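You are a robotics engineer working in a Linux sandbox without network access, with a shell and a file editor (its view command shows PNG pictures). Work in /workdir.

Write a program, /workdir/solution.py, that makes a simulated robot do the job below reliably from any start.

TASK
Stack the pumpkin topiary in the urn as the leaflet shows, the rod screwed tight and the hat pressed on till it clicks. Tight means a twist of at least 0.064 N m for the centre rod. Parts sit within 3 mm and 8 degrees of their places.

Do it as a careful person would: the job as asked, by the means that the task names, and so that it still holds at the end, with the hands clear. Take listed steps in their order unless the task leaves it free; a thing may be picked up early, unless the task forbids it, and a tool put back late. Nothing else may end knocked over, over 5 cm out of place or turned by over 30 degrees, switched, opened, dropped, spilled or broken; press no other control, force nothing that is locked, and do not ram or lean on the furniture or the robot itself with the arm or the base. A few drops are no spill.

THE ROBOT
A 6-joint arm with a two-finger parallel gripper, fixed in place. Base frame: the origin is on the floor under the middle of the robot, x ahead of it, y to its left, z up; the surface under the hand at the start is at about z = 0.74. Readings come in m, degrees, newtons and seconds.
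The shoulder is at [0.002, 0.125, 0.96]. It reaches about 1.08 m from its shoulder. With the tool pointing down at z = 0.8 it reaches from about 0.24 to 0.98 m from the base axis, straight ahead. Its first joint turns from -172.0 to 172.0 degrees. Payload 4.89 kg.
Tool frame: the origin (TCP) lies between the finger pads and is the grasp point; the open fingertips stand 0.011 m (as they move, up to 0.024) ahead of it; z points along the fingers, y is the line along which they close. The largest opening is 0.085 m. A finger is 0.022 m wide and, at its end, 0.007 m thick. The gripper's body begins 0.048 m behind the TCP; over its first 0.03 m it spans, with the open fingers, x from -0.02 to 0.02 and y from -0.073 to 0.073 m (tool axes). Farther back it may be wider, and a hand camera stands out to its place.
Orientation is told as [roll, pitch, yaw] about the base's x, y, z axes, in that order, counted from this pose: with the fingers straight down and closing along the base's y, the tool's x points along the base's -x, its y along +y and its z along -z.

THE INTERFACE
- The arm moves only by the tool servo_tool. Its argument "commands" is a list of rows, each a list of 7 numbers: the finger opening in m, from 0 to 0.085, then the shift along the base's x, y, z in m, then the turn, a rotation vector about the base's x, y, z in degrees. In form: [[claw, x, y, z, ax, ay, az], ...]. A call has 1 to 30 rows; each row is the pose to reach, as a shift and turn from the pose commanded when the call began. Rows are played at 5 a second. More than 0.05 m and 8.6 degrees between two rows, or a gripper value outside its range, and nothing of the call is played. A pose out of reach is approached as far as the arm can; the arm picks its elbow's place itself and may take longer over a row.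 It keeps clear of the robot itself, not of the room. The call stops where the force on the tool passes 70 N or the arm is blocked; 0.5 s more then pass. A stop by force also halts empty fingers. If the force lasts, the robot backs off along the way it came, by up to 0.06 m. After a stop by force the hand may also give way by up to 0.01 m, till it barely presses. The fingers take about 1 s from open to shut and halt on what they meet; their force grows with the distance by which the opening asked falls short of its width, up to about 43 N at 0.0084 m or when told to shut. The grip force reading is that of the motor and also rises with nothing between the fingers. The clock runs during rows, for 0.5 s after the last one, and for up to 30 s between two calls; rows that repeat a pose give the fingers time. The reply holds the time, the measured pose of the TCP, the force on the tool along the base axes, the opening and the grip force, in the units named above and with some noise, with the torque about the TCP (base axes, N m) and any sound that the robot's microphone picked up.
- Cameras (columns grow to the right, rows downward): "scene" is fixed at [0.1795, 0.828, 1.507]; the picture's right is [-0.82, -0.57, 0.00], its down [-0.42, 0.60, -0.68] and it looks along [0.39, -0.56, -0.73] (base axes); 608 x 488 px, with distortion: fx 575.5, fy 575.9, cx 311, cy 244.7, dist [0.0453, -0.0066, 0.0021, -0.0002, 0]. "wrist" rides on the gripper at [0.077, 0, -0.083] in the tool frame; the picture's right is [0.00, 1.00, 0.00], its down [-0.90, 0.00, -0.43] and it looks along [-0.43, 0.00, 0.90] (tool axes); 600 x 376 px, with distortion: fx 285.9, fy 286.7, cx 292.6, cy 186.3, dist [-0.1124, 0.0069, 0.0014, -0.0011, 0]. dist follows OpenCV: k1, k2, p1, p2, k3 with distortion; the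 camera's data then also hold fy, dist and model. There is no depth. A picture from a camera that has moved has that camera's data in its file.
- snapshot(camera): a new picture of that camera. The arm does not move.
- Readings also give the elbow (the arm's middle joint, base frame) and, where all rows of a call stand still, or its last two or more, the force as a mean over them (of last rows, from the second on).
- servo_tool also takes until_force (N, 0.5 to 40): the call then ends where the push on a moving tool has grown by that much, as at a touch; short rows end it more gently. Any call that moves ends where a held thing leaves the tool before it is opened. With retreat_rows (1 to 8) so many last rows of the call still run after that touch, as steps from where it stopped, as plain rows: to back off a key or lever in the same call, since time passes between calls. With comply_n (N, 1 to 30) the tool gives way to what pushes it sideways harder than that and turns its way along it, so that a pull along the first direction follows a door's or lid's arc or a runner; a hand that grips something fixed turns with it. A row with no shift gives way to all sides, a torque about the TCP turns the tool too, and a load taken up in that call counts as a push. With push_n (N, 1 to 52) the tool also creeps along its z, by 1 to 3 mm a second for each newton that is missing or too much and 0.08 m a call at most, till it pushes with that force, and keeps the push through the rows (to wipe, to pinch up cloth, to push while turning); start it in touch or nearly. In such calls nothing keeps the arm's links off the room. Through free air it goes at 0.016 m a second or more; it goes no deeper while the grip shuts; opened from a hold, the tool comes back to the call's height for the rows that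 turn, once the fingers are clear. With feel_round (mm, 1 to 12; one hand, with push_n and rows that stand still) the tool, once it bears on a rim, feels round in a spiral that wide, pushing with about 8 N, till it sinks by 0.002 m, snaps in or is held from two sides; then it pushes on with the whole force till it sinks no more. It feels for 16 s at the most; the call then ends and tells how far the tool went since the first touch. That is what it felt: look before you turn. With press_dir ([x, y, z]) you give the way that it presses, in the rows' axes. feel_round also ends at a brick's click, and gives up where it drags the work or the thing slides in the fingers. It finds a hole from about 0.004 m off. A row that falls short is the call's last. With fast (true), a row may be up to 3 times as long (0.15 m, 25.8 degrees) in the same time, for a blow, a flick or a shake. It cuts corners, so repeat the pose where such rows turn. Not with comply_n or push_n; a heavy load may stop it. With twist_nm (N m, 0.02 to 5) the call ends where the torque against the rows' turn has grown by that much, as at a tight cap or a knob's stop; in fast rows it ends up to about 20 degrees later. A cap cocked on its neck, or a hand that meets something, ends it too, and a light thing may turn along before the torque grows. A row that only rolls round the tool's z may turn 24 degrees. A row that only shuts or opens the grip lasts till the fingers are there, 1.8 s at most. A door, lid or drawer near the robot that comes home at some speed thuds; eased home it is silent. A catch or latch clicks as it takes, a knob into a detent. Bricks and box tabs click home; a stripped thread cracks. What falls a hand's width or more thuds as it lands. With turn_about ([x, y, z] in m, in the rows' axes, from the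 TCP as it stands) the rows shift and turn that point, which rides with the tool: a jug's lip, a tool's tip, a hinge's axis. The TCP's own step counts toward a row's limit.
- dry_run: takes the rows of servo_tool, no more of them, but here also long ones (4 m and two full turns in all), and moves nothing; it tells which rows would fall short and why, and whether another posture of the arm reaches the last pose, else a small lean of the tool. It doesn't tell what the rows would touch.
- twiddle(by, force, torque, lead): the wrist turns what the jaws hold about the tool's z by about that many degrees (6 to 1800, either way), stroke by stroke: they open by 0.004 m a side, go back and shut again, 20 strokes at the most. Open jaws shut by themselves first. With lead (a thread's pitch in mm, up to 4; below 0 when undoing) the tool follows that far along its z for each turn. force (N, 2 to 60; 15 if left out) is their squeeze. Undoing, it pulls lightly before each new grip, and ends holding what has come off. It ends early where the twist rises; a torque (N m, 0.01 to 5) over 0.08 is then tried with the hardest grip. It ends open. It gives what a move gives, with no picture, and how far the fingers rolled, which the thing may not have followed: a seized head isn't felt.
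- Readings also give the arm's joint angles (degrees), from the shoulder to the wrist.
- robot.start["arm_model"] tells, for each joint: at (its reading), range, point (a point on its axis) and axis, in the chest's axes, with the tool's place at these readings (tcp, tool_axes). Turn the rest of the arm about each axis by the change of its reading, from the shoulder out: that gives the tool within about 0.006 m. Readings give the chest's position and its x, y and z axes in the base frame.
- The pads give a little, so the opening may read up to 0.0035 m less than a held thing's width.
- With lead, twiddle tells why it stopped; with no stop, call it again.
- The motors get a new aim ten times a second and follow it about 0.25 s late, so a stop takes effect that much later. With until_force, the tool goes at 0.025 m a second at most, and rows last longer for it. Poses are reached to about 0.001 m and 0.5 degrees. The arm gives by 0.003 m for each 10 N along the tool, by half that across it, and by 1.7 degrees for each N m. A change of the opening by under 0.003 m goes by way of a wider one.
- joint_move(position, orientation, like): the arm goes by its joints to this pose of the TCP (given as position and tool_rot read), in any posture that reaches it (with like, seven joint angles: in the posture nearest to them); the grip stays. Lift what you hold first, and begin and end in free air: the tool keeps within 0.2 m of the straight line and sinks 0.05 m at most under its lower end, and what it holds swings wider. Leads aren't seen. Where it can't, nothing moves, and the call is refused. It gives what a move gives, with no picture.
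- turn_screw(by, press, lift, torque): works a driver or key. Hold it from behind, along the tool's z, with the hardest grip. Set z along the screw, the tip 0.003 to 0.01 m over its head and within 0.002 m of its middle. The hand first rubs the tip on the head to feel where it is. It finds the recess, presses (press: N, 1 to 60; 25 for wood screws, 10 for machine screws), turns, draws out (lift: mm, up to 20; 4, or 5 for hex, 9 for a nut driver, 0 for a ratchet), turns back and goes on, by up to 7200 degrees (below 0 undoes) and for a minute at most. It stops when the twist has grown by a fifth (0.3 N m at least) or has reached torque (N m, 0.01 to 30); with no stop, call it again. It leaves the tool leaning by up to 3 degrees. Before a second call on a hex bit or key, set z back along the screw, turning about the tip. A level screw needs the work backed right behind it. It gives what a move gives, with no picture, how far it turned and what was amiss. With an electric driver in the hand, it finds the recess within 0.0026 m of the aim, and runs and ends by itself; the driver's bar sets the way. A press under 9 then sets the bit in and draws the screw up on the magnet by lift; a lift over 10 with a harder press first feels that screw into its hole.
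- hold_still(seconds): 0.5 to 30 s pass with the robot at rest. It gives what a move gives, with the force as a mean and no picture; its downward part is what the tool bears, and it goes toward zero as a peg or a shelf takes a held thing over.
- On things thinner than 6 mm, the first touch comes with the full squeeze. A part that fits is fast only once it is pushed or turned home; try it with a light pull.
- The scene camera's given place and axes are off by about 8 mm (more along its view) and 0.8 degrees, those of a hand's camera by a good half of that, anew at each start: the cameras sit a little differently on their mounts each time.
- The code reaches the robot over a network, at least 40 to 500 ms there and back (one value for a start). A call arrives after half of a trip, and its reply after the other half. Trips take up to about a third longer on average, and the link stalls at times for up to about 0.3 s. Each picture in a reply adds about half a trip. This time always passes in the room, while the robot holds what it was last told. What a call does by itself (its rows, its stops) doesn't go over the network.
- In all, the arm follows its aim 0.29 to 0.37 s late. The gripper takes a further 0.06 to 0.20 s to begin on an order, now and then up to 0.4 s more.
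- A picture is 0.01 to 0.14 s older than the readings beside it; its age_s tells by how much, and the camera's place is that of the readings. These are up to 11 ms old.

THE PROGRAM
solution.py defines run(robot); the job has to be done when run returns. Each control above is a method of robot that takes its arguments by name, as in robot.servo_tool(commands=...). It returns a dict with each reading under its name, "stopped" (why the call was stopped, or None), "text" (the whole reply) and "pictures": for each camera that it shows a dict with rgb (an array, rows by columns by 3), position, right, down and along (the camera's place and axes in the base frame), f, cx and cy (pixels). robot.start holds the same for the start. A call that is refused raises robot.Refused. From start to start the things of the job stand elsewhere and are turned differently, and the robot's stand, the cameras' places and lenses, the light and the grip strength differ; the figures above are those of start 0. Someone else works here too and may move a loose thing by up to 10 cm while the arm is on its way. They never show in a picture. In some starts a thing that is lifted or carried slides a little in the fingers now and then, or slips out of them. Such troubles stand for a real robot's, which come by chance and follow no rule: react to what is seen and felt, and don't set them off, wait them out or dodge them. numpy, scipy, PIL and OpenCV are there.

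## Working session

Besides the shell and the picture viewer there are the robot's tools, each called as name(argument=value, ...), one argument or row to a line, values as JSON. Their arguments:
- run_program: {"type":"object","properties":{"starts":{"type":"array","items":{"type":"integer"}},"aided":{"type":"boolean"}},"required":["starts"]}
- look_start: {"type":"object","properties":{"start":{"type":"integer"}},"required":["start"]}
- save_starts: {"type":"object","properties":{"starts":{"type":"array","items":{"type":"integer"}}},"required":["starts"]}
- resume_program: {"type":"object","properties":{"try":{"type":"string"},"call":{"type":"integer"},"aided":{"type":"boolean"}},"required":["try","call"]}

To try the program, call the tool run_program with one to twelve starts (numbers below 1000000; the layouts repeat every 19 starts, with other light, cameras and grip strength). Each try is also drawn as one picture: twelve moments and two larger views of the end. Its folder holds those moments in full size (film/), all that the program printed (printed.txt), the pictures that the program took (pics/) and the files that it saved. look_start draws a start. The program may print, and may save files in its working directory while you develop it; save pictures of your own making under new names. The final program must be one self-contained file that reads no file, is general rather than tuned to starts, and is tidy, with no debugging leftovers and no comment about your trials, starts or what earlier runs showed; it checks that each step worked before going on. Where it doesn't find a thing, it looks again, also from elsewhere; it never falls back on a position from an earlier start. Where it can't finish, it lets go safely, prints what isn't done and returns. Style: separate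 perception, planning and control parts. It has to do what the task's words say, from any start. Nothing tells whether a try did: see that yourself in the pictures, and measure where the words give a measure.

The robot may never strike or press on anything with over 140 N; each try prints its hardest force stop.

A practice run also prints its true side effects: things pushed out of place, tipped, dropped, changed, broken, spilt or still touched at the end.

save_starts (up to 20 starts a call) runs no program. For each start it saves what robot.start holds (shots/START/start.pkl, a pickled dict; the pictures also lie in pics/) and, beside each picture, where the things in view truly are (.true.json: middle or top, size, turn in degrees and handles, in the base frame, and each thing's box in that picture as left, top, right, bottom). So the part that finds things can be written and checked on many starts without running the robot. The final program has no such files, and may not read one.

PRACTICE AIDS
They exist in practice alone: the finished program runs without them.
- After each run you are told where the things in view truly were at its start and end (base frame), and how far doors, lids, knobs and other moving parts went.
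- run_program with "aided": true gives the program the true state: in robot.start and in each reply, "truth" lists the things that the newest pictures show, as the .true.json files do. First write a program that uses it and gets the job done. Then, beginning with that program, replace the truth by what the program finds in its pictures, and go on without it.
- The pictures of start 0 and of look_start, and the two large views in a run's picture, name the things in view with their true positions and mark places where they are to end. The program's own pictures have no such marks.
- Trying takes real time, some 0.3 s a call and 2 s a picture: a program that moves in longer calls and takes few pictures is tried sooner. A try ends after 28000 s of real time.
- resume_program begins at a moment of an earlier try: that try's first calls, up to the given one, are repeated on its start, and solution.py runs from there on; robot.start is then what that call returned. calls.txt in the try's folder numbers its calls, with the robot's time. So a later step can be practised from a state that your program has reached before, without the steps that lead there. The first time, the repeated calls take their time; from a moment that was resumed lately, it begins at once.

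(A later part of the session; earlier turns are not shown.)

```bash
cd /workdir && ls -la . src runs && cat src/10_common.py
```

```text
.:
total 164
drwxr-xr-x  8 agent agent  4096 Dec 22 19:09 .
drwxr-xr-x 22 root  root   4096 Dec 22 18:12 ..
-rw-r--r--  1 agent agent 37144 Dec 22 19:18 aided_v1.py
-rw-r--r--  1 agent agent  1501 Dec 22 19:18 dev_aided.py
-rw-r--r--  1 agent agent  1054 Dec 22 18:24 exp1.py
-rw-r--r--  1 agent agent   637 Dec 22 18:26 exp2.py
-rw-r--r--  1 agent agent   443 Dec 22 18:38 exp3.py
-rw-r--r--  1 agent agent  1228 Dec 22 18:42 exp4.py
-rw-r--r--  1 agent agent  8369 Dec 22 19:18 exp5.py
-rw-r--r--  1 agent agent  1411 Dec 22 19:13 exp6.py
-rw-r--r--  1 agent agent  2585 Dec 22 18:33 lib0.py
drwxr-xr-x  2 agent agent  4096 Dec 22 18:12 pics
drwxr-xr-x 23 agent agent  4096 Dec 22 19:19 runs
drwxr-xr-x 21 agent agent  4096 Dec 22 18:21 shots
-rw-r--r--  1 agent agent   809 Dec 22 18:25 show.py
-rw-r--r--  1 agent agent 37144 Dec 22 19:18 solution.py
drwxr-xr-x  2 agent agent  4096 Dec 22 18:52 src
drwxr-xr-x  3 agent agent  4096 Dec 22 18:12 start0
-rw-r--r--  1 agent agent  1302 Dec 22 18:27 t.py
drwxr-xr-x  2 agent agent  4096 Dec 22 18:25 tmp

runs:
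total 92
drwxr-xr-x 23 agent agent 4096 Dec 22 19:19 .
drwxr-xr-x  8 agent agent 4096 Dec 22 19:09 ..
drwxr-xr-x  4 agent agent 4096 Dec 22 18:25 002_start0
drwxr-xr-x  4 agent agent 4096 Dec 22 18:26 003_start0
drwxr-xr-x  4 agent agent 4096 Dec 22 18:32 004_start0
drwxr-xr-x  4 agent agent 4096 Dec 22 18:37 005_start0
drwxr-xr-x  4 agent agent 4096 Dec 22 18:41 006_start0
drwxr-xr-x  4 agent agent 4096 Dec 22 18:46 007_start0
drwxr-xr-x  4 agent agent 4096 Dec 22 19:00 008_start0
drwxr-xr-x  4 agent agent 4096 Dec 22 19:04 009_start1
drwxr-xr-x  4 agent agent 4096 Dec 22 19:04 009_start2
drwxr-xr-x  4 agent agent 4096 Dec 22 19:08 009_start3
drwxr-xr-x  4 agent agent 4096 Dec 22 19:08 009_start4
drwxr-xr-x  4 agent agent 4096 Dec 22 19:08 009_start5
drwxr-xr-x  4 agent agent 4096 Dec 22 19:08 009_start6
drwxr-xr-x  4 agent agent 4096 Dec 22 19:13 010_start1
drwxr-xr-x  4 agent agent 4096 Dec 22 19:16 011_start1
drwxr-xr-x  4 agent agent 4096 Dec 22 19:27 012_start10
drwxr-xr-x  4 agent agent 4096 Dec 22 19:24 012_start20
drwxr-xr-x  4 agent agent 4096 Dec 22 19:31 012_start21
drwxr-xr-x  4 agent agent 4096 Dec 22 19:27 012_start7
drwxr-xr-x  4 agent agent 4096 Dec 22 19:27 012_start8
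drwxr-xr-x  4 agent agent 4096 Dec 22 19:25 012_start9

src:
total 44
drwxr-xr-x 2 agent agent  4096 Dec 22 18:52 .
drwxr-xr-x 8 agent agent  4096 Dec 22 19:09 ..
-rw-r--r-- 1 agent agent  5582 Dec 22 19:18 10_common.py
-rw-r--r-- 1 agent agent 17287 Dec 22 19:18 30_planning.py
-rw-r--r-- 1 agent agent  4405 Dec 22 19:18 40_control.py
"""Build the pumpkin topiary: rod, pumpkins and leaf collars in turn, then the hat.

Parts of this file:
  1. the kit and some geometry
  2. perception: what the pictures show
  3. planning: reach, clearance, grasps and paths
  4. control: moving and feeling
  5. the job, step by step
"""
import re
from dataclasses import dataclass, field, replace

import cv2
import numpy as np
from scipy import ndimage, optimize
from scipy.spatial.transform import Rotation

# =============================================================================
# 1. The kit and some geometry (m, degrees, N)
# =============================================================================


@dataclass(frozen=True)
class Kind:
    """A kind of loose part; all of them are round about an upright axis."""
    name: str
    radius: float
    height: float
    grip: float          # width between the pads when it is held


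ROD = Kind("centre rod", 0.006, 0.136, 0.012)
LARGE = Kind("orange pumpkin", 0.0285, 0.040, 0.0555)
MEDIUM = Kind("white pumpkin", 0.0245, 0.035, 0.0475)
SMALL = Kind("purple pumpkin", 0.0205, 0.030, 0.040)
COLLAR = Kind("leaf collar", 0.0235, 0.009, 0.0445)
HAT = Kind("witch hat", 0.028, 0.056, 0.032)
STACK = (LARGE, COLLAR, MEDIUM, COLLAR, SMALL)      # from the moss upward, as on the leaflet
LOBE = 45.0                                         # pumpkins and collars have eight lobes

NOMINAL_TABLE = 0.74
URN_RADIUS, MOSS_RADIUS, MOSS_HEIGHT, STUD_HEIGHT = 0.055, 0.049, 0.070, 0.012
PLINTH_REACH, PLINTH_HEIGHT = 0.076, 0.018
TRAY_SIZE, TRAY_FLOOR, TRAY_RIM = (0.17, 0.21), 0.004, 0.012
PEG_FOOT, PEG_TOP = 0.006, 0.024                    # the rod waits on a peg on one of the trays
LEAFLET_LEAN, LEAFLET_HEIGHT = 30.0, 0.265
CLOTH_HEIGHT = 0.125
THREAD_PITCH_MM = 1.0

FULL_OPEN, PAD_WIDTH = 0.085, 0.022
CAMERA_IN_TOOL = np.array([0.077, 0.0, -0.083])
CAMERA_PITCH = 25.5      # with this lean of the tool the hand camera looks straight down
THREADING_LEAN = 27.0    # with this lean the rod passes between the palm and the camera
UP = np.array([0.0, 0.0, 1.0])
TOOL_DOWN = np.diag([-1.0, 1.0, -1.0])


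class Trouble(Exception):
    """A step did not work; the message says what was seen or felt."""


def rotation(vector_deg):
    return Rotation.from_rotvec(vector_deg, degrees=True).as_matrix()


def rotation_vector(matrix):
    return Rotation.from_matrix(matrix).as_rotvec(degrees=True)


def heading(angle):
    return np.array([np.cos(np.radians(angle)), np.sin(np.radians(angle)), 0.0])


def azimuth(vector):
    return float(np.degrees(np.arctan2(vector[1], vector[0])))


def wrap(angle, period=360.0):
    return (angle + period / 2) % period - period / 2


def unit(vector):
    return vector / np.maximum(np.linalg.norm(vector, axis=-1, keepdims=True), 1e-12)


def apart(a, b):
    """Distance between two places seen from above."""
    return float(np.hypot(a[0] - b[0], a[1] - b[1]))


def at_height(point, z):
    return np.array([point[0], point[1], z])


@dataclass(frozen=True)
class Pose:
    """A pose of the tool: its body leans toward the heading `yaw`, with the camera on top."""
    point: np.ndarray
    yaw: float
    lean: float = 0.0
    roll: float = 0.0

    @property
    def axes(self):
        angles = [self.roll, self.lean, self.yaw]
        return Rotation.from_euler("xyz", angles, degrees=True).as_matrix() @ TOOL_DOWN

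    def shifted(self, shift):
        return replace(self, point=self.point + shift)

    def raised(self, rise):
        return self.shifted(rise * UP)

    def toward(self, other, share):
        def mix(a, b):
            return a + share * (b - a)
        return Pose(mix(self.point, other.point), mix(self.yaw, other.yaw),
                    mix(self.lean, other.lean), mix(self.roll, other.roll))

    def steps_to(self, other, shift, turn):
        """Poses along the straight way to `other`, no farther apart than shift and turn."""
        angle = np.hypot(other.yaw - self.yaw, np.hypot(other.lean - self.lean, other.roll - self.roll))
        count = int(np.ceil(max(np.linalg.norm(other.point - self.point) / shift, angle / turn, 1.0)))
        return [self.toward(other, (k + 1) / count) for k in range(count)]

    def with_tool_point_at(self, in_tool, place):
        """The same attitude, moved so that a point that rides with the tool is at `place`."""
        return replace(self, point=place - self.axes @ in_tool)

    def to_tool(self, place):
        return (place - self.point) @ self.axes

    def to_base(self, in_tool):
        return self.point + in_tool @ self.axes.T


@dataclass
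class Part:
    """A loose part; `centre` is halfway up its axis, `yaw` points between two lobes."""
    kind: Kind
    centre: np.ndarray
    yaw: float = 0.0
    axis: np.ndarray = field(default_factory=UP.copy)

    @property
    def foot(self):
        return self.centre - self.axis * self.kind.height / 2

    @property
    def top(self):
        return self.centre + self.axis * self.kind.height / 2


@dataclass
class Scene:
    """What is known of the work place."""
    table: float = NOMINAL_TABLE
    moss: np.ndarray = None                      # middle of the moss in the urn
    leaflet: tuple = None                        # a point of its lower edge, the heading into it
    trays: list = field(default_factory=list)    # (middle, heading of the short side)
    heaps: list = field(default_factory=list)    # cloths, as upright cylinders (x, y, radius, top)
    peg: np.ndarray = None
    loose: list = field(default_factory=list)
    mounted: list = field(default_factory=list)
```

```bash
cd /workdir && cat src/30_planning.py src/40_control.py
```

```text
# =============================================================================
# 3. Planning
# =============================================================================


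class ArmModel:
    """Kinematics of the arm in the posture it starts in: elbow up, wrist over the tool."""

    JOINT_MARGIN = 4.0
    LEAST_ELBOW_BEND = 14.0

    def __init__(self, start):
        model = start["arm_model"]
        chest, turn = np.array(start["chest position"]), np.array(start["chest axes"]).T
        self.moving = [i for i, (low, high) in enumerate(model["range"]) if high > low]
        self.home = np.array(model["at"], float)[self.moving]
        self.points = np.array(model["point"], float)[self.moving] @ turn.T + chest
        self.axes = unit(np.array(model["axis"], float)[self.moving] @ turn.T)
        self.tcp = turn @ np.array(model["tcp"]) + chest
        self.tool = turn @ Rotation.from_matrix(np.array(model["tool_axes"]).T).as_matrix()
        self.low, self.high = (np.array(model["range"], float)[self.moving]
                               + [self.JOINT_MARGIN, -self.JOINT_MARGIN]).T
        self.low[2] = self.LEAST_ELBOW_BEND
        self.home_yaw = azimuth(-self.tool[:, 0])

    def forward(self, joints):
        """For rows of joint angles: joint points, joint axes, TCP and tool axes."""
        count = len(joints)
        turn, shift = np.tile(np.eye(3), (count, 1, 1)), np.zeros((count, 3))
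        points, axes = [], []
        for i, (point, axis) in enumerate(zip(self.points, self.axes)):
            points.append(turn @ point + shift)
            axes.append(turn @ axis)
            turn = turn @ rotation(np.outer(joints[:, i] - self.home[i], axis))
            shift = points[-1] - turn @ point
        return np.stack(points, 1), np.stack(axes, 1), turn @ self.tcp + shift, turn @ self.tool

    def natural_yaw(self, point):
        """The yaw at which the last joint is in the middle of its range."""
        return self.home_yaw + self.home[5] + self.swing(point)

    def swing(self, point):
        pivot = self.points[0]
        return azimuth(point - pivot) - azimuth(self.tcp - pivot)

    def inverse(self, poses):
        """Joint angles for each pose, and whether the arm gets there within its limits."""
        goal = np.array([pose.point for pose in poses])
        goal_axes = np.array([pose.axes for pose in poses])
        joints = np.tile(self.home, (len(poses), 1))
        joints[:, 0] += [self.swing(pose.point) for pose in poses]
        joints[:, 5] = [self.natural_yaw(pose.point) - pose.yaw for pose in poses]
        for _ in range(25):
            points, axes, tcp, tool = self.forward(joints)
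            twist = np.radians(rotation_vector(goal_axes @ tool.transpose(0, 2, 1)))
            error = np.hstack([goal - tcp, 0.3 * twist])
            miss = np.linalg.norm(error, axis=1)
            if miss.max() < 2e-4:
                break
            jacobian = np.concatenate([np.cross(axes, tcp[:, None] - points), 0.3 * axes], 2)
            normal = jacobian @ jacobian.transpose(0, 2, 1) + 1e-5 * np.eye(6)
            step = np.degrees(np.linalg.solve(normal, jacobian @ error[..., None])[..., 0])
            joints += step * np.minimum(1, 20 / (np.abs(step).max(1, keepdims=True) + 1e-9))
            joints[:, 2] = np.maximum(joints[:, 2], self.low[2] / 2)
        within = ((joints >= self.low) & (joints <= self.high)).all(1)
        return joints, within & (miss < 1e-3) & (np.abs(joints[:, 4] - 90) < 70)

    def link_spheres(self, joints):
        """Spheres (x, y, z, radius) round the forearm and the wrist, for rows of joint angles."""
        points, axes, _, tool = self.forward(joints)
        elbow, first, second, flange = points[:, 2], points[:, 3], points[:, 4], points[:, 5]
        out = -tool[:, :, 2]
        centre = flange + out * np.sum((second - flange) * out, 1, keepdims=True)
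        links = [(elbow, first, 9), (first, second + 0.02 * unit(second - first), 5),
                 (second - 0.02 * unit(centre - second), centre, 4), (centre + 0.02 * out, flange, 4)]
        places = np.concatenate([np.linspace(a, b, count, axis=1) for a, b, count in links], 1)
        return np.concatenate([places, np.full(places.shape[:2] + (1,), 0.055)], 2)


def fingertip_reach(opening):
    """How far the fingertips stand ahead of the TCP; they swing on links as they close."""
    link = 0.0571
    return 0.011 + link * (np.sqrt(1 - ((opening / 2 - 0.005) / link) ** 2) - 0.754)


def finger_spheres(opening):
    """Small spheres over the two fingers, in the tool frame."""
    half, tip = opening / 2, fingertip_reach(opening)
    outline = [(0.001, 0.001), (0.006, 0.001), (0.012, 0.007), (0.012, 0.016), (0.012, 0.026)]
    return np.array([(x, side * (half + out), tip - back, 0.001) for side in (-1, 1)
                     for x in (-0.010, -0.005, 0.0, 0.005, 0.010) for out, back in outline])


def hand_spheres(opening):
    """Spheres over the linkage, the body and the camera, in the tool frame."""
    half, tip = opening / 2, fingertip_reach(opening)
    spheres = [(0, 0, z, 0.044) for z in (-0.125, -0.15, -0.18)]
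    spheres += [(0.082, 0, -0.101, 0.023), (0.05, 0, -0.115, 0.010)]
    for side in (-1, 1):
        links = np.linspace((0, side * (half + 0.021), tip - 0.046), (0, side * 0.060, -0.076), 4)
        spheres += [(*place, 0.015) for place in links]
        spheres += [(0, side * (half + 0.006), tip - 0.040, 0.015), (0, side * 0.010, -0.066, 0.019),
                    (0, side * 0.030, -0.085, 0.020)]
        spheres += [(-0.044, side * 0.012, z, 0.017) for z in (-0.092, -0.110)]
    return np.array(spheres)


def part_spheres(part):
    """Spheres over a part, in whatever frame the part is given in."""
    kind = part.kind
    if kind is ROD:
        return np.array([(*place, kind.radius) for place in
                         np.linspace(part.foot + part.axis * kind.radius, part.top, 10)])
    thick = 0.003 if kind is HAT else kind.height / 2
    first = unit(np.cross(part.axis, [0.0, 1.0, 0.01]))
    ring = rotation(np.outer(np.arange(0, 360, 30), part.axis)) @ first * (kind.radius - thick)
    return np.c_[ring + part.foot + part.axis * thick, np.full(len(ring), thick)]


def tray_distance(tray, places):
    """Signed distance from a tray's outer edge, seen from above; below zero inside."""
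    middle, yaw = tray
    corner = 0.014
    local = (places[..., :2] - middle[:2]) @ np.array([heading(yaw)[:2], heading(yaw + 90)[:2]]).T
    over = np.abs(local) - (np.array(TRAY_SIZE) / 2 - corner)
    return np.linalg.norm(np.maximum(over, 0), axis=-1) + np.minimum(over.max(-1), 0) - corner


def support_height(scene, place):
    """Height of the surface that a part at this place stands on."""
    on_tray = any(tray_distance(tray, place) < 0 for tray in scene.trays)
    return scene.table + TRAY_FLOOR * on_tray


class Obstacles:
    """Distances to all that stands on the table, but for the parts in `leave_out`."""

    def __init__(self, scene, leave_out=()):
        self.scene = scene
        posts = list(scene.heaps)
        if scene.moss is not None:
            x, y, z = scene.moss
            posts += [(x, y, URN_RADIUS, z + 0.002), (x, y, PLINTH_REACH, scene.table + PLINTH_HEIGHT),
                      (x, y, 0.003, z + STUD_HEIGHT)]
        if scene.peg is not None:
            posts.append((*scene.peg[:2], 0.004, scene.table + PEG_TOP))
        for part in scene.loose + scene.mounted:
            if not any(part is other for other in leave_out):
                posts += self.posts_of(part)
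        self.posts = np.array(posts).reshape(-1, 4)

    @staticmethod
    def posts_of(part):
        kind = part.kind
        if part.axis[2] ** 2 < 0.9:
            spheres = part_spheres(part) if kind is ROD else [(*part.centre, kind.radius + 0.004)]
            return [(x, y, radius, z + radius) for x, y, z, radius in spheres]
        x, y, z = part.centre
        top = z + kind.height / 2
        if kind is HAT:
            return [(x, y, kind.radius, top - kind.height + 0.004), (x, y, kind.grip / 2, top)]
        return [(x, y, kind.radius, top)]

    def distance(self, places):
        def beside_and_above(beside, above):
            return np.where((beside > 0) & (above > 0), np.hypot(beside, above), np.maximum(beside, above))

        scene, z = self.scene, places[..., 2]
        nearest = np.full(z.shape, 1.0)
        for x, y, radius, top in self.posts:
            beside = np.hypot(places[..., 0] - x, places[..., 1] - y) - radius
            nearest = np.minimum(nearest, beside_and_above(beside, z - top))
        for tray in scene.trays:
            beside = np.abs(tray_distance(tray, places) + 0.003) - 0.003
            nearest = np.minimum(nearest, beside_and_above(beside, z - scene.table - TRAY_RIM))
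        if scene.leaflet is not None:
            edge, into = scene.leaflet
            lean = np.radians(LEAFLET_LEAN)
            setback = np.clip(z - scene.table, 0, LEAFLET_HEIGHT) * np.tan(lean)
            nearest = np.minimum(nearest, (setback - (places - edge) @ heading(into)) * np.cos(lean) - 0.003)
        return nearest


class Planner:
    """Chooses poses and paths that the arm can reach without touching anything."""

    def __init__(self, model, scene, hand):
        self.model, self.scene, self.hand = model, scene, hand

    def via_hub(self, start, goal):
        """Way points that change the attitude in open space, between the base and the urn."""
        middle = self.scene.moss if self.scene.moss is not None else (start.point + goal.point) / 2
        hub = 0.52 * heading(azimuth(middle)) + (self.scene.table + 0.34) * UP
        return [replace(start, point=hub), replace(goal, point=hub)]

    def robot_accepts(self, poses):
        """Whether the robot, which knows its own body, would reach these poses."""
        way = self.via_hub(self.hand.pose, poses[0]) + [poses[0]]
        return self.hand.rehearse(way, poses[1:])[-len(poses):].all()

    def clearance(self, poses, opening, held=None, leave_out=()):
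        """For each pose the least gap round fingers, hand, arm and held part; -1 if out of reach."""
        obstacles = Obstacles(self.scene, leave_out)
        joints, reached = self.model.inverse(poses)
        fingers, body = finger_spheres(opening), hand_spheres(opening)
        if held is not None:
            fingers = np.vstack([fingers, part_spheres(held)])

        def placed(spheres):
            return np.array([np.c_[pose.to_base(spheres[:, :3]), spheres[:, 3]] for pose in poses])

        def gaps(spheres, table_counts):
            distance = obstacles.distance(spheres[..., :3])
            if table_counts:
                distance = np.minimum(distance, spheres[..., 2] - self.scene.table)
            return (distance - spheres[..., 3]).min(1)

        # The bulkier and the less exactly known a piece of the robot is, the more room it gets.
        gap = np.minimum.reduce([gaps(placed(fingers), False), gaps(placed(body), True) - 0.003,
                                 gaps(self.model.link_spheres(joints), True) - 0.010])
        return np.where(reached, gap, -1.0)

    def yaws(self, point, step, phase=0.0):
        """All yaws phase + k * step that the last joint allows near this point."""
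        middle = self.model.natural_yaw(point)
        first = middle + wrap(phase - middle, step)
        return [yaw for yaw in first + step * np.arange(-180 // step, 180 // step + 1) if abs(yaw - middle) < 178]

    def within_reach(self, pose):
        """The pose itself, or the nearest one toward the arm's base that the arm reaches."""
        inward = -heading(azimuth(pose.point - self.model.points[0]))
        tries = [pose.shifted(inward * shift) for shift in np.arange(0, 0.4, 0.02)]
        reached = self.model.inverse(tries)[1]
        return tries[int(np.argmax(reached))] if reached.any() else None

    def path(self, goal, opening, held=None, margin=0.012):
        """Way points from here to goal: straight if that is clear, else over or round things."""
        start = self.hand.pose
        ends = self.clearance([start, goal], opening, held)
        if ends[1] < 0:
            raise Trouble("a pose that is needed is blocked or out of reach")

        def is_clear(route):
            poses = [pose for a, b in zip([start] + route, route) for pose in a.steps_to(b, 0.012, 5.0)]
            points = np.array([pose.point for pose in poses])
            gap = self.clearance(poses, opening, held)
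            need = np.full(len(poses), margin)
            for end, end_gap in zip((start, goal), ends):
                away = np.linalg.norm(points - end.point, axis=1)
                need = np.minimum(need, max(end_gap, -0.02) - 0.002 + 0.1 * away)
            return (gap >= need).all()

        for route in self.routes(start, goal):
            if is_clear(route) and self.hand.rehearse(route).all():
                return route
        raise Trouble("no clear path was found for the arm")

    def routes(self, start, goal):
        yield [goal]
        lowest = max(start.point[2], goal.point[2])
        for detour in (False, True):
            for rise in (0.0, 0.03, 0.07, 0.12, 0.18, 0.25):
                if rise and lowest + rise > self.scene.table + 0.42:
                    break
                leave, arrive = (self.within_reach(replace(end, point=at_height(end.point, lowest + rise)))
                                 for end in (start, goal))
                if leave is None or arrive is None:
                    continue
                if detour:
                    yield [leave, *self.via_hub(start, goal), arrive, goal]
                    yield [leave, *self.via_hub(start, goal), goal]
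                else:
                    yield [leave, arrive, goal]
                    yield [leave, replace(arrive, point=leave.point), arrive, goal]
                    yield [leave, replace(leave, point=arrive.point), arrive, goal]
        yield [*self.via_hub(start, goal), goal]

    def viewpoint(self, target, distance, yaw, lean=CAMERA_PITCH, aside=(0.0, 0.0)):
        """The pose from which the hand camera sees target, `aside` of the picture's middle."""
        pitch = np.radians(CAMERA_PITCH)
        along, down = np.array([-np.sin(pitch), 0, np.cos(pitch)]), np.array([-np.cos(pitch), 0, -np.sin(pitch)])
        ray = unit(along + aside[0] * np.array([0.0, 1.0, 0.0]) + aside[1] * down)
        return Pose(target, yaw, lean).with_tool_point_at(CAMERA_IN_TOOL + distance * ray, target)

    def best(self, options, opening, held=None, leave_out=(), enough=0.015, least=0.001):
        """Of options (poses, cost, payload), the payload that has room at the lowest cost."""
        poses = [pose for option in options for pose in option[0]]
        gaps = np.split(self.clearance(poses, opening, held, leave_out),
                        np.cumsum([len(option[0]) for option in options])[:-1])
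        rated = [(cost + max(0.0, enough - gap.min()) / enough * 3, k)
                 for k, ((_, cost, _), gap) in enumerate(zip(options, gaps)) if gap.min() >= least]
        return next((options[k][2] for _, k in sorted(rated) if self.robot_accepts(options[k][0])), None)

    def grasp(self, part, now_yaw, leans):
        """A pose that holds an upright part, with each pad across two lobes where that has room."""
        kind, options = part.kind, []
        opening = approach_opening(kind)
        step = LOBE / 4 if kind is not COLLAR else LOBE / 2
        for rank, lean in enumerate(leans):
            for yaw in self.yaws(part.centre, step, part.yaw):
                off_lobes = 0.0 if kind in (ROD, HAT) else abs(wrap(yaw - part.yaw, LOBE)) / (LOBE / 2)
                for extra, pose in enumerate(grip_poses(part, yaw, lean)):
                    cost = 5 * rank + 2.0 * np.sqrt(off_lobes) + 1.2 * extra + abs(yaw - now_yaw) / 400
                    options.append(([pose.raised(rise) for rise in (0, 0.008, 0.025, 0.05)], cost, pose))
        return self.best(options, opening, leave_out=[part], enough=0.008)


def approach_opening(kind):
    return kind.grip + (0.022 if kind in (ROD, HAT) else 0.016)


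def grip_poses(part, yaw, lean):
    """Poses that hold the part from this side: the deep hold first, then a shallow one."""
    kind, pose = part.kind, Pose(part.centre, yaw, lean)
    tip = fingertip_reach(kind.grip)
    if kind is ROD:
        return [replace(pose, point=part.top - 0.022 * part.axis)]
    if kind is HAT:
        return [pose.with_tool_point_at(np.array([0, 0, tip]), part.foot + 0.005 * UP)]
    sine, cosine = np.sin(np.radians(max(lean, 0.1))), np.cos(np.radians(lean))
    corner, level, up = np.array([-PAD_WIDTH / 2, 0, tip]), np.array([cosine, 0, sine]), np.array([sine, 0, -cosine])
    poses = []
    for below in ((0.003,) if kind is COLLAR else (min(0.014, kind.height / 2 - 0.003), 0.006)):
        # The pads' lowest corner comes `below` the part's waist; the part is centred where they bear.
        bearing = below + (0.0035 if kind is COLLAR else 0.0)
        back = -bearing * sine / cosine
        front = min(bearing * cosine / sine, PAD_WIDTH / cosine + back)
        poses.append(pose.with_tool_point_at(corner + below * up + (back + front) / 2 * level, part.centre))
    return poses


# =============================================================================
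# 4. Control
# =============================================================================


class Hand:
    """Moves the tool and keeps the newest readings."""

    ROW_SHIFT, ROW_TURN, ROWS_PER_CALL = 0.035, 7.0, 20

    def __init__(self, robot, model):
        self.robot, self.model = robot, model
        self.reading = robot.start
        self.opening = min(FULL_OPEN, float(robot.start["grip_width"]))
        self.heard = ""

    @property
    def pose(self):
        point = np.array(self.reading["position"], float)
        roll, lean, yaw = self.reading["tool_rot"]
        expected = self.model.natural_yaw(point) - self.reading["joint angles"][-1]
        return Pose(point, expected + wrap(yaw - expected), lean, roll)

    @property
    def width(self):
        return float(self.reading["grip_width"])

    @property
    def force(self):
        return np.array(self.reading.get("mean force", self.reading["force"]), float)

    def note(self, reply):
        self.reading = reply
        self.heard += f" {reply.get('heard') or ''}"
        return reply

    def rows(self, poses):
        start, rows, last = self.pose, [], np.zeros(3)
        for pose in poses:
            turn = rotation_vector(pose.axes @ start.axes.T)
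            last = min((turn, turn - 360 * unit(turn)), key=lambda way: np.linalg.norm(way - last))
            rows.append([self.opening, *(pose.point - start.point), *last])
        return np.array(rows).tolist()

    def play(self, poses, **options):
        """One call of servo_tool through these poses; returns why it stopped early, or None."""
        return self.note(self.robot.servo_tool(commands=self.rows(poses), **options))["stopped"]

    def rehearse(self, route, then=()):
        """For poses along the route, and those in `then`: whether the robot would reach them."""
        for stretch in (1, 1.5, 2, 3, 5, 9):
            poses = [pose for a, b in zip([self.pose] + route, route)
                     for pose in a.steps_to(b, 0.04 * stretch, 12.0 * stretch)] + list(then)
            if len(poses) <= 30:
                break
        reached = np.ones(len(poses), bool)
        try:
            short = re.search(r"would fall short: rows? ([\d, ]+)", self.robot.dry_run(commands=self.rows(poses))["text"])
        except self.robot.Refused:
            return ~reached
        if short:
            reached[[int(row) - 1 for row in re.findall(r"\d+", short.group(1))]] = False
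        return reached

    def follow(self, route):
        """Go through free air along these way points, and come to rest."""
        poses = [pose for a, b in zip([self.pose] + route, route)
                 for pose in a.steps_to(b, self.ROW_SHIFT, self.ROW_TURN)]
        poses.append(poses[-1])
        for chunk in np.array_split(np.arange(len(poses)), -(-len(poses) // self.ROWS_PER_CALL)):
            stopped = self.play([poses[k] for k in chunk])
            if stopped:
                raise Trouble(f"a move was stopped: {stopped}")
        if np.linalg.norm(self.pose.point - route[-1].point) > 0.008:
            raise Trouble("the arm did not get to where it was sent")

    def settle_at(self, goal, in_tool=np.zeros(3), tolerance=0.0005):
        """Trim the pose until a point that rides with the tool is where `goal` puts it."""
        for _ in range(3):
            if np.linalg.norm(self.pose.to_base(in_tool) - goal.to_base(in_tool)) < tolerance:
                break
            self.play([goal, goal])

    def feel_toward(self, goal, force, row=0.005):
        """Go straight toward goal; True if something was touched on the way."""
        poses = self.pose.steps_to(goal, row, 3.0)
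        for chunk in np.array_split(np.arange(len(poses)), -(-len(poses) // 30)):
            if self.play([poses[k] for k in chunk], until_force=force):
                return True
        return False

    def set_opening(self, opening):
        self.opening = float(np.clip(opening, 0.0, FULL_OPEN))
        self.play([self.pose] * 3)

    def rest(self, seconds=0.5):
        self.note(self.robot.hold_still(seconds=seconds))
        return self.force

    def twiddle(self, by, torque):
        reply = self.note(self.robot.twiddle(by=by, force=15, torque=torque, lead=THREAD_PITCH_MM))
        self.opening = min(FULL_OPEN, self.width)
        return reply
```

```bash
cd /workdir && cat dev_aided.py exp5.py show.py
```

```text
import pickle,builtins,traceback
_LOG=[]
def print(*a):
    _LOG.append(' '.join(str(x) for x in a))
KINDS={'large':LARGE,'medium':MEDIUM,'small':SMALL,'leaf ':COLLAR,'centre':ROD,'witch':HAT}
SKIP=('time_s','position','tool_rot','force','wrist_torque','grip_width','finger_force','joint angles','elbow','chest position','chest axes',"joints allow a turn about the tool's z of",'mean force','text','stopped','truth','pictures')
class Spy:
    def __init__(s,robot): s.r=robot; s.start=robot.start; s.Refused=robot.Refused; s.log=[]; s.last=robot.start; s.tag='start'; s.keep(robot.start)
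    def keep(s,r):
        for c,p in r.get('pictures',{}).items():
            p=dict(p); p['rgb']=cv2.imencode('.png',p['rgb'])[1]
            s.log.append(dict(tag=s.tag,cam=c,pic=p,truth=r.get('truth'),reading={k:v for k,v in s.last.items() if k not in('pictures','truth','text')}))
    def __getattr__(s,n):
        def f(**kw):
            r=getattr(s.r,n)(**kw)
            if n=='snapshot': s.keep(r); s.truth=r.get('truth')
            elif n!='dry_run':
                s.last=r
                print('   .',n[:5],r['time_s'],r['position'],r['tool_rot'],'F',r.get('mean force',r['force']),'T',r['wrist_torque'],'g',r['grip_width'],r['finger_force'],(r['stopped'] or '')[:70],{k:v for k,v in r.items() if k not in SKIP and not k.startswith('stopped')} or '')
            return r
        return f
    def save(s): pickle.dump(s.log,open('log.pkl','wb')); open('log.txt','w').write('\n'.join(_LOG)+'\n')

def run(robot):
    robot=Spy(robot)
    try: job(robot)
    except Trouble as e: print('TROUBLE',e); builtins.print(e)
    finally: robot.save()
def job(robot):
    model=ArmModel(robot.start); hand=Hand(robot,model); sc=Scene(); pl=Planner(model,sc,hand); seen={}
    def absorb(truth):
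        for t in truth:
            c=np.array(t['centre'])
            if t['name'].startswith('leaf ') and (c[2]>.76 or seen.get('holding')): continue
            if 'urn' in t['name']:
                if sc.moss is not None and apart(c,sc.moss)>.002: print('MOVED urn',sc.moss,c)
                sc.moss=at_height(c,.81); seen['urn']=t
            elif 'leaflet' in t['name']:
                if sc.leaflet is None: print(t)
                sc.leaflet=(at_height(c,.74)-heading(t['yaw']+90)*t['size'][1]/2,t['yaw']+90)
            elif 'tray' in t['name']: seen[t['name']]=(c,t['yaw']); sc.trays=[v for k,v in seen.items() if 'tray' in k]
            elif 'shirt' in t['name']: seen[t['name']]=(c[0],c[1],.085,.83); sc.heaps=[v for k,v in seen.items() if 'shirt' in k]
            for k,kind in KINDS.items():
                if t['name'].startswith(k):
                    c[2]=np.mean(t['foot_top_z']) if kind is not HAT else c[2]
                    same=[p for p in sc.loose+sc.mounted if p.kind is kind]
                    if kind is COLLAR and len(same)<2 and all(apart(p.centre,c)>.03 for p in same) or not same: sc.loose.append(Part(kind,c,t['yaw']))
                    else:
                        p=min(same,key=lambda p:np.linalg.norm(p.centre-c))
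                        if any(p is q for q in sc.loose) and p is not seen.get('held') and c[2]<.83:
                            if apart(p.centre,c)>.003: print('MOVED',kind.name,p.centre,c)
                            p.centre=c; p.yaw=t['yaw']
    def snap(tag,cam='wrist',kind=None):
        robot.tag=tag; robot.snapshot(camera=cam); absorb(robot.truth)
        for t in robot.truth:
            if kind and any(t['name'].startswith(k) and v is kind for k,v in KINDS.items()) and np.linalg.norm(t['centre']-hand.pose.point)<.12:
                print(tag,t['name'],t['centre'],'tilt',t['tilt'],'in tool',(hand.pose.to_tool(np.array(t['centre']))*1000).round(1),'yaw',round(wrap(t['yaw']-hand.pose.yaw,45),1))
    def go(goal,held=None): hand.follow(pl.path(goal,hand.opening,held))
    def look(tag,target,dist,pref,lean=CAMERA_PITCH,aside=(0,0),held=None):
        opts=[([p],abs(y-pref)/100+(d-dist)*20+(ln-lean)/8,p) for d in (dist,dist+.04,dist+.08) for ln in (lean,lean+15,lean+30) for y in pl.yaws(target,15,pref) for p in [pl.viewpoint(target,d,y,ln,aside)]]
        p=pl.best(opts,hand.opening,held,enough=.03,least=.012)
        if p is None: print('no view',tag); return
        go(p,held); snap(tag)
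    absorb(robot.start['truth'])
    hand.opening=FULL_OPEN
    n=model.natural_yaw(sc.moss); t=heading(azimuth(sc.moss)+90)
    for k in (-1,0,1):
        c=at_height(sc.moss,.74)+t*.2*k-heading(azimuth(sc.moss))*.03
        opts=[([p],j+abs(y)/60,p) for j in range(6) for y in (0,-25,25,50,-50) for cc in [c-t*.04*k*j] for p in [pl.within_reach(pl.viewpoint(cc,.44,model.natural_yaw(cc)-25*k+y,15))] if p]
        go(pl.best(opts,.085)); snap('survey')
    snap('survey','scene')
    for dy,ln,d,a in ((0,27,.22,(0,0)),(90,0,.2,(.4,-.1)),(140,35,.2,(-.4,-.2)),(-70,0,.2,(-.4,-.1)),(-140,35,.2,(.4,-.2))):
        look('calib',sc.moss,d,n+dy,ln,a)
    def pick(kind,leans):
        seen['holding']=0
        for attempt in range(3):
            part=min([p for p in sc.loose if p.kind is kind],key=lambda p:apart(p.centre,sc.moss))
            g=pl.grasp(part,hand.pose.yaw,leans)
            if g is None: raise Trouble('no grasp '+kind.name)
            hand.opening=FULL_OPEN
            c=part.centre.copy()
            if kind is ROD:
                look('side '+kind.name,part.centre,.22,g.yaw,0); look('side '+kind.name,part.centre,.22,g.yaw+90,0)
            else: look('top '+kind.name,part.centre,.19,g.yaw)
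            g=pl.grasp(part,hand.pose.yaw,leans)
            hand.opening=approach_opening(kind)
            c=part.centre.copy()
            go(g.raised(.05)); snap('pre '+kind.name)
            if apart(c,part.centre)<.002: break
        print('GRASP',kind.name,g)
        hand.follow([g.raised(.008)]); hand.settle_at(g.raised(.008))
        if hand.feel_toward(g,5,.004): print('TOUCHED')
        hand.settle_at(g)
        snap('at '+kind.name,kind=kind)
        hand.set_opening(0); seen['held']=part; seen['holding']=1; sc.loose=[p for p in sc.loose if p is not part]; 
        held=Part(kind,hand.pose.to_tool(part.centre),0,UP@hand.pose.axes); sc.mounted.append(part); part.centre=np.array([0,0,0.]); 
        hand.follow([hand.pose.raised(.05)]); hand.opening=0
        snap('lifted '+kind.name,kind=kind)
        return part,held,g
    def place_pose(held,g,foot,final):
        opts=[]
        for y in pl.yaws(sc.moss,45,seen['urn']['yaw']):
            p=Pose(foot,y,g.lean).with_tool_point_at(held.foot,foot)
            opts.append(([p.raised(.02),p,p.raised(final-foot[2])],abs(y-g.yaw)/200,p))
        return pl.best(opts,held.kind.grip,leave_out=sc.mounted,enough=.03)
    def carry(goal,held):
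        try: hand.follow(pl.path(goal,held.kind.grip,held))
        except Trouble:
            print(hand.reading['text']); hand.rest(2); snap('lost',kind=held.kind); snap('lost','scene'); raise
        if hand.width<held.kind.grip-.006: snap('lost',kind=held.kind); snap('lost','scene'); raise Trouble('lost '+held.kind.name)
    part,held,g=pick(ROD,(0,)); sc.peg=at_height(g.point,.74)
    p=Pose(sc.moss,model.natural_yaw(sc.moss),0).with_tool_point_at(held.foot,sc.moss+UP*.012)
    carry(p.raised(.025),held); snap('over stud',kind=ROD); snap('over stud','scene')
    hand.follow([p.raised(.003)]); hand.settle_at(p.raised(.003),held.foot); snap('near stud',kind=ROD)
    hand.feel_toward(p.raised(-.009),6,.002); snap('on stud',kind=ROD)
    print('ROD FOOT',hand.pose.to_base(held.foot))
    z=hand.pose.point[2]
    for k in range(10):
        r=hand.twiddle(360,.1)
        if r['stopped']: break
        z-=.001; hand.play([replace(p,point=at_height(p.point,z))]*2)
    snap('tight',kind=ROD)
    part.centre=sc.moss+UP*.068; hand.opening=.04; hand.follow([hand.pose.raised(.06)])
    seat=.81; rod=part
    for kind in STACK+(HAT,):
        part,held,g=pick(kind,(0,14,27,35,42) if kind is HAT or seat>.89 else (27,35,42))
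        top=at_height(sc.moss,.946); p=place_pose(held,g,top,seat)
        carry(p.raised(.03),held); snap('over rod '+kind.name,kind=kind)
        for t in robot.truth:
            if any(t['name'].startswith(k) and v is kind for k,v in KINDS.items()) and t['centre'][2]>.95:
                c=hand.pose.to_tool(np.array(t['centre']))
                if np.linalg.norm(c-held.centre)>.002: print('SLID',kind.name,(c-held.centre).round(4),t['tilt']); held.centre=c
        top=at_height(sc.moss,.946); p=p.with_tool_point_at(held.foot,top)
        hand.follow([p.raised(.004)]); hand.settle_at(p.raised(.004),held.foot); snap('near rod '+kind.name,kind=kind)
        for k in range(5):
            hand.feel_toward(p.raised(seat-.946-.004),5,.005)
            if hand.pose.to_base(held.foot)[2]<seat+.003 or 'heard' in hand.reading: break
            print('EARLY',hand.pose.to_base(held.foot)); snap('early',kind=kind); f=hand.rest(1); f[2]=0
            d=unit(f)*(.0004+np.linalg.norm(f)*.00015)*(np.linalg.norm(f)>.6)
            now=hand.pose.shifted(d); hand.play([now]*3); p=replace(p,point=at_height(now.point,p.point[2]))
        print('FOOT',kind.name,hand.pose.to_base(held.foot),'seat',seat)
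        if kind is HAT:
            snap('hat on',kind=kind)
            for f in (8,14,20,30):
                if 'heard' in hand.reading: break
                hand.feel_toward(p.raised(seat-.946-.012),f,.001); print('FOOT',hand.pose.to_base(held.foot)); snap('hat press',kind=kind)
                if 'click' in hand.reading['text']: print(hand.reading['text']); break
        hand.set_opening(approach_opening(kind)); hand.follow([replace(hand.pose,point=at_height(hand.pose.point,1.02))])
        snap('placed '+kind.name,kind=kind)
        part.centre=at_height(sc.moss,seat+kind.height/2); seat+=kind.height
    hand.opening=FULL_OPEN
    look('final',at_height(sc.moss,.9),.22,hand.pose.yaw,0); snap('final','scene')
import sys,pickle,cv2,numpy as np
def sheet(ims,out,cols=3,scale=1):
    h=max(i.shape[0] for i in ims);w=max(i.shape[1] for i in ims)
    ims=[np.pad(i,((0,h-i.shape[0]),(0,w-i.shape[1]),(0,0))) for i in ims]
    while len(ims)%cols: ims.append(ims[0]*0)
    S=np.vstack([np.hstack(ims[k:k+cols]) for k in range(0,len(ims),cols)])
    if scale!=1: S=cv2.resize(S,None,fx=scale,fy=scale,interpolation=cv2.INTER_CUBIC if scale>1 else cv2.INTER_AREA)
    cv2.imwrite(out,S)
if __name__=='__main__':
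    L=pickle.load(open(sys.argv[1]+'/log.pkl','rb'))
    ims=[]
    for n,r in L:
        for c,p in r['pictures'].items():
            if len(sys.argv)>2 and c!=sys.argv[2]: continue
            a=p['rgb'][:,:,::-1].copy(); cv2.putText(a,n,(5,20),0,.6,(0,0,255),2); ims.append(a)
    sheet(ims,'tmp/sheet.png')
```

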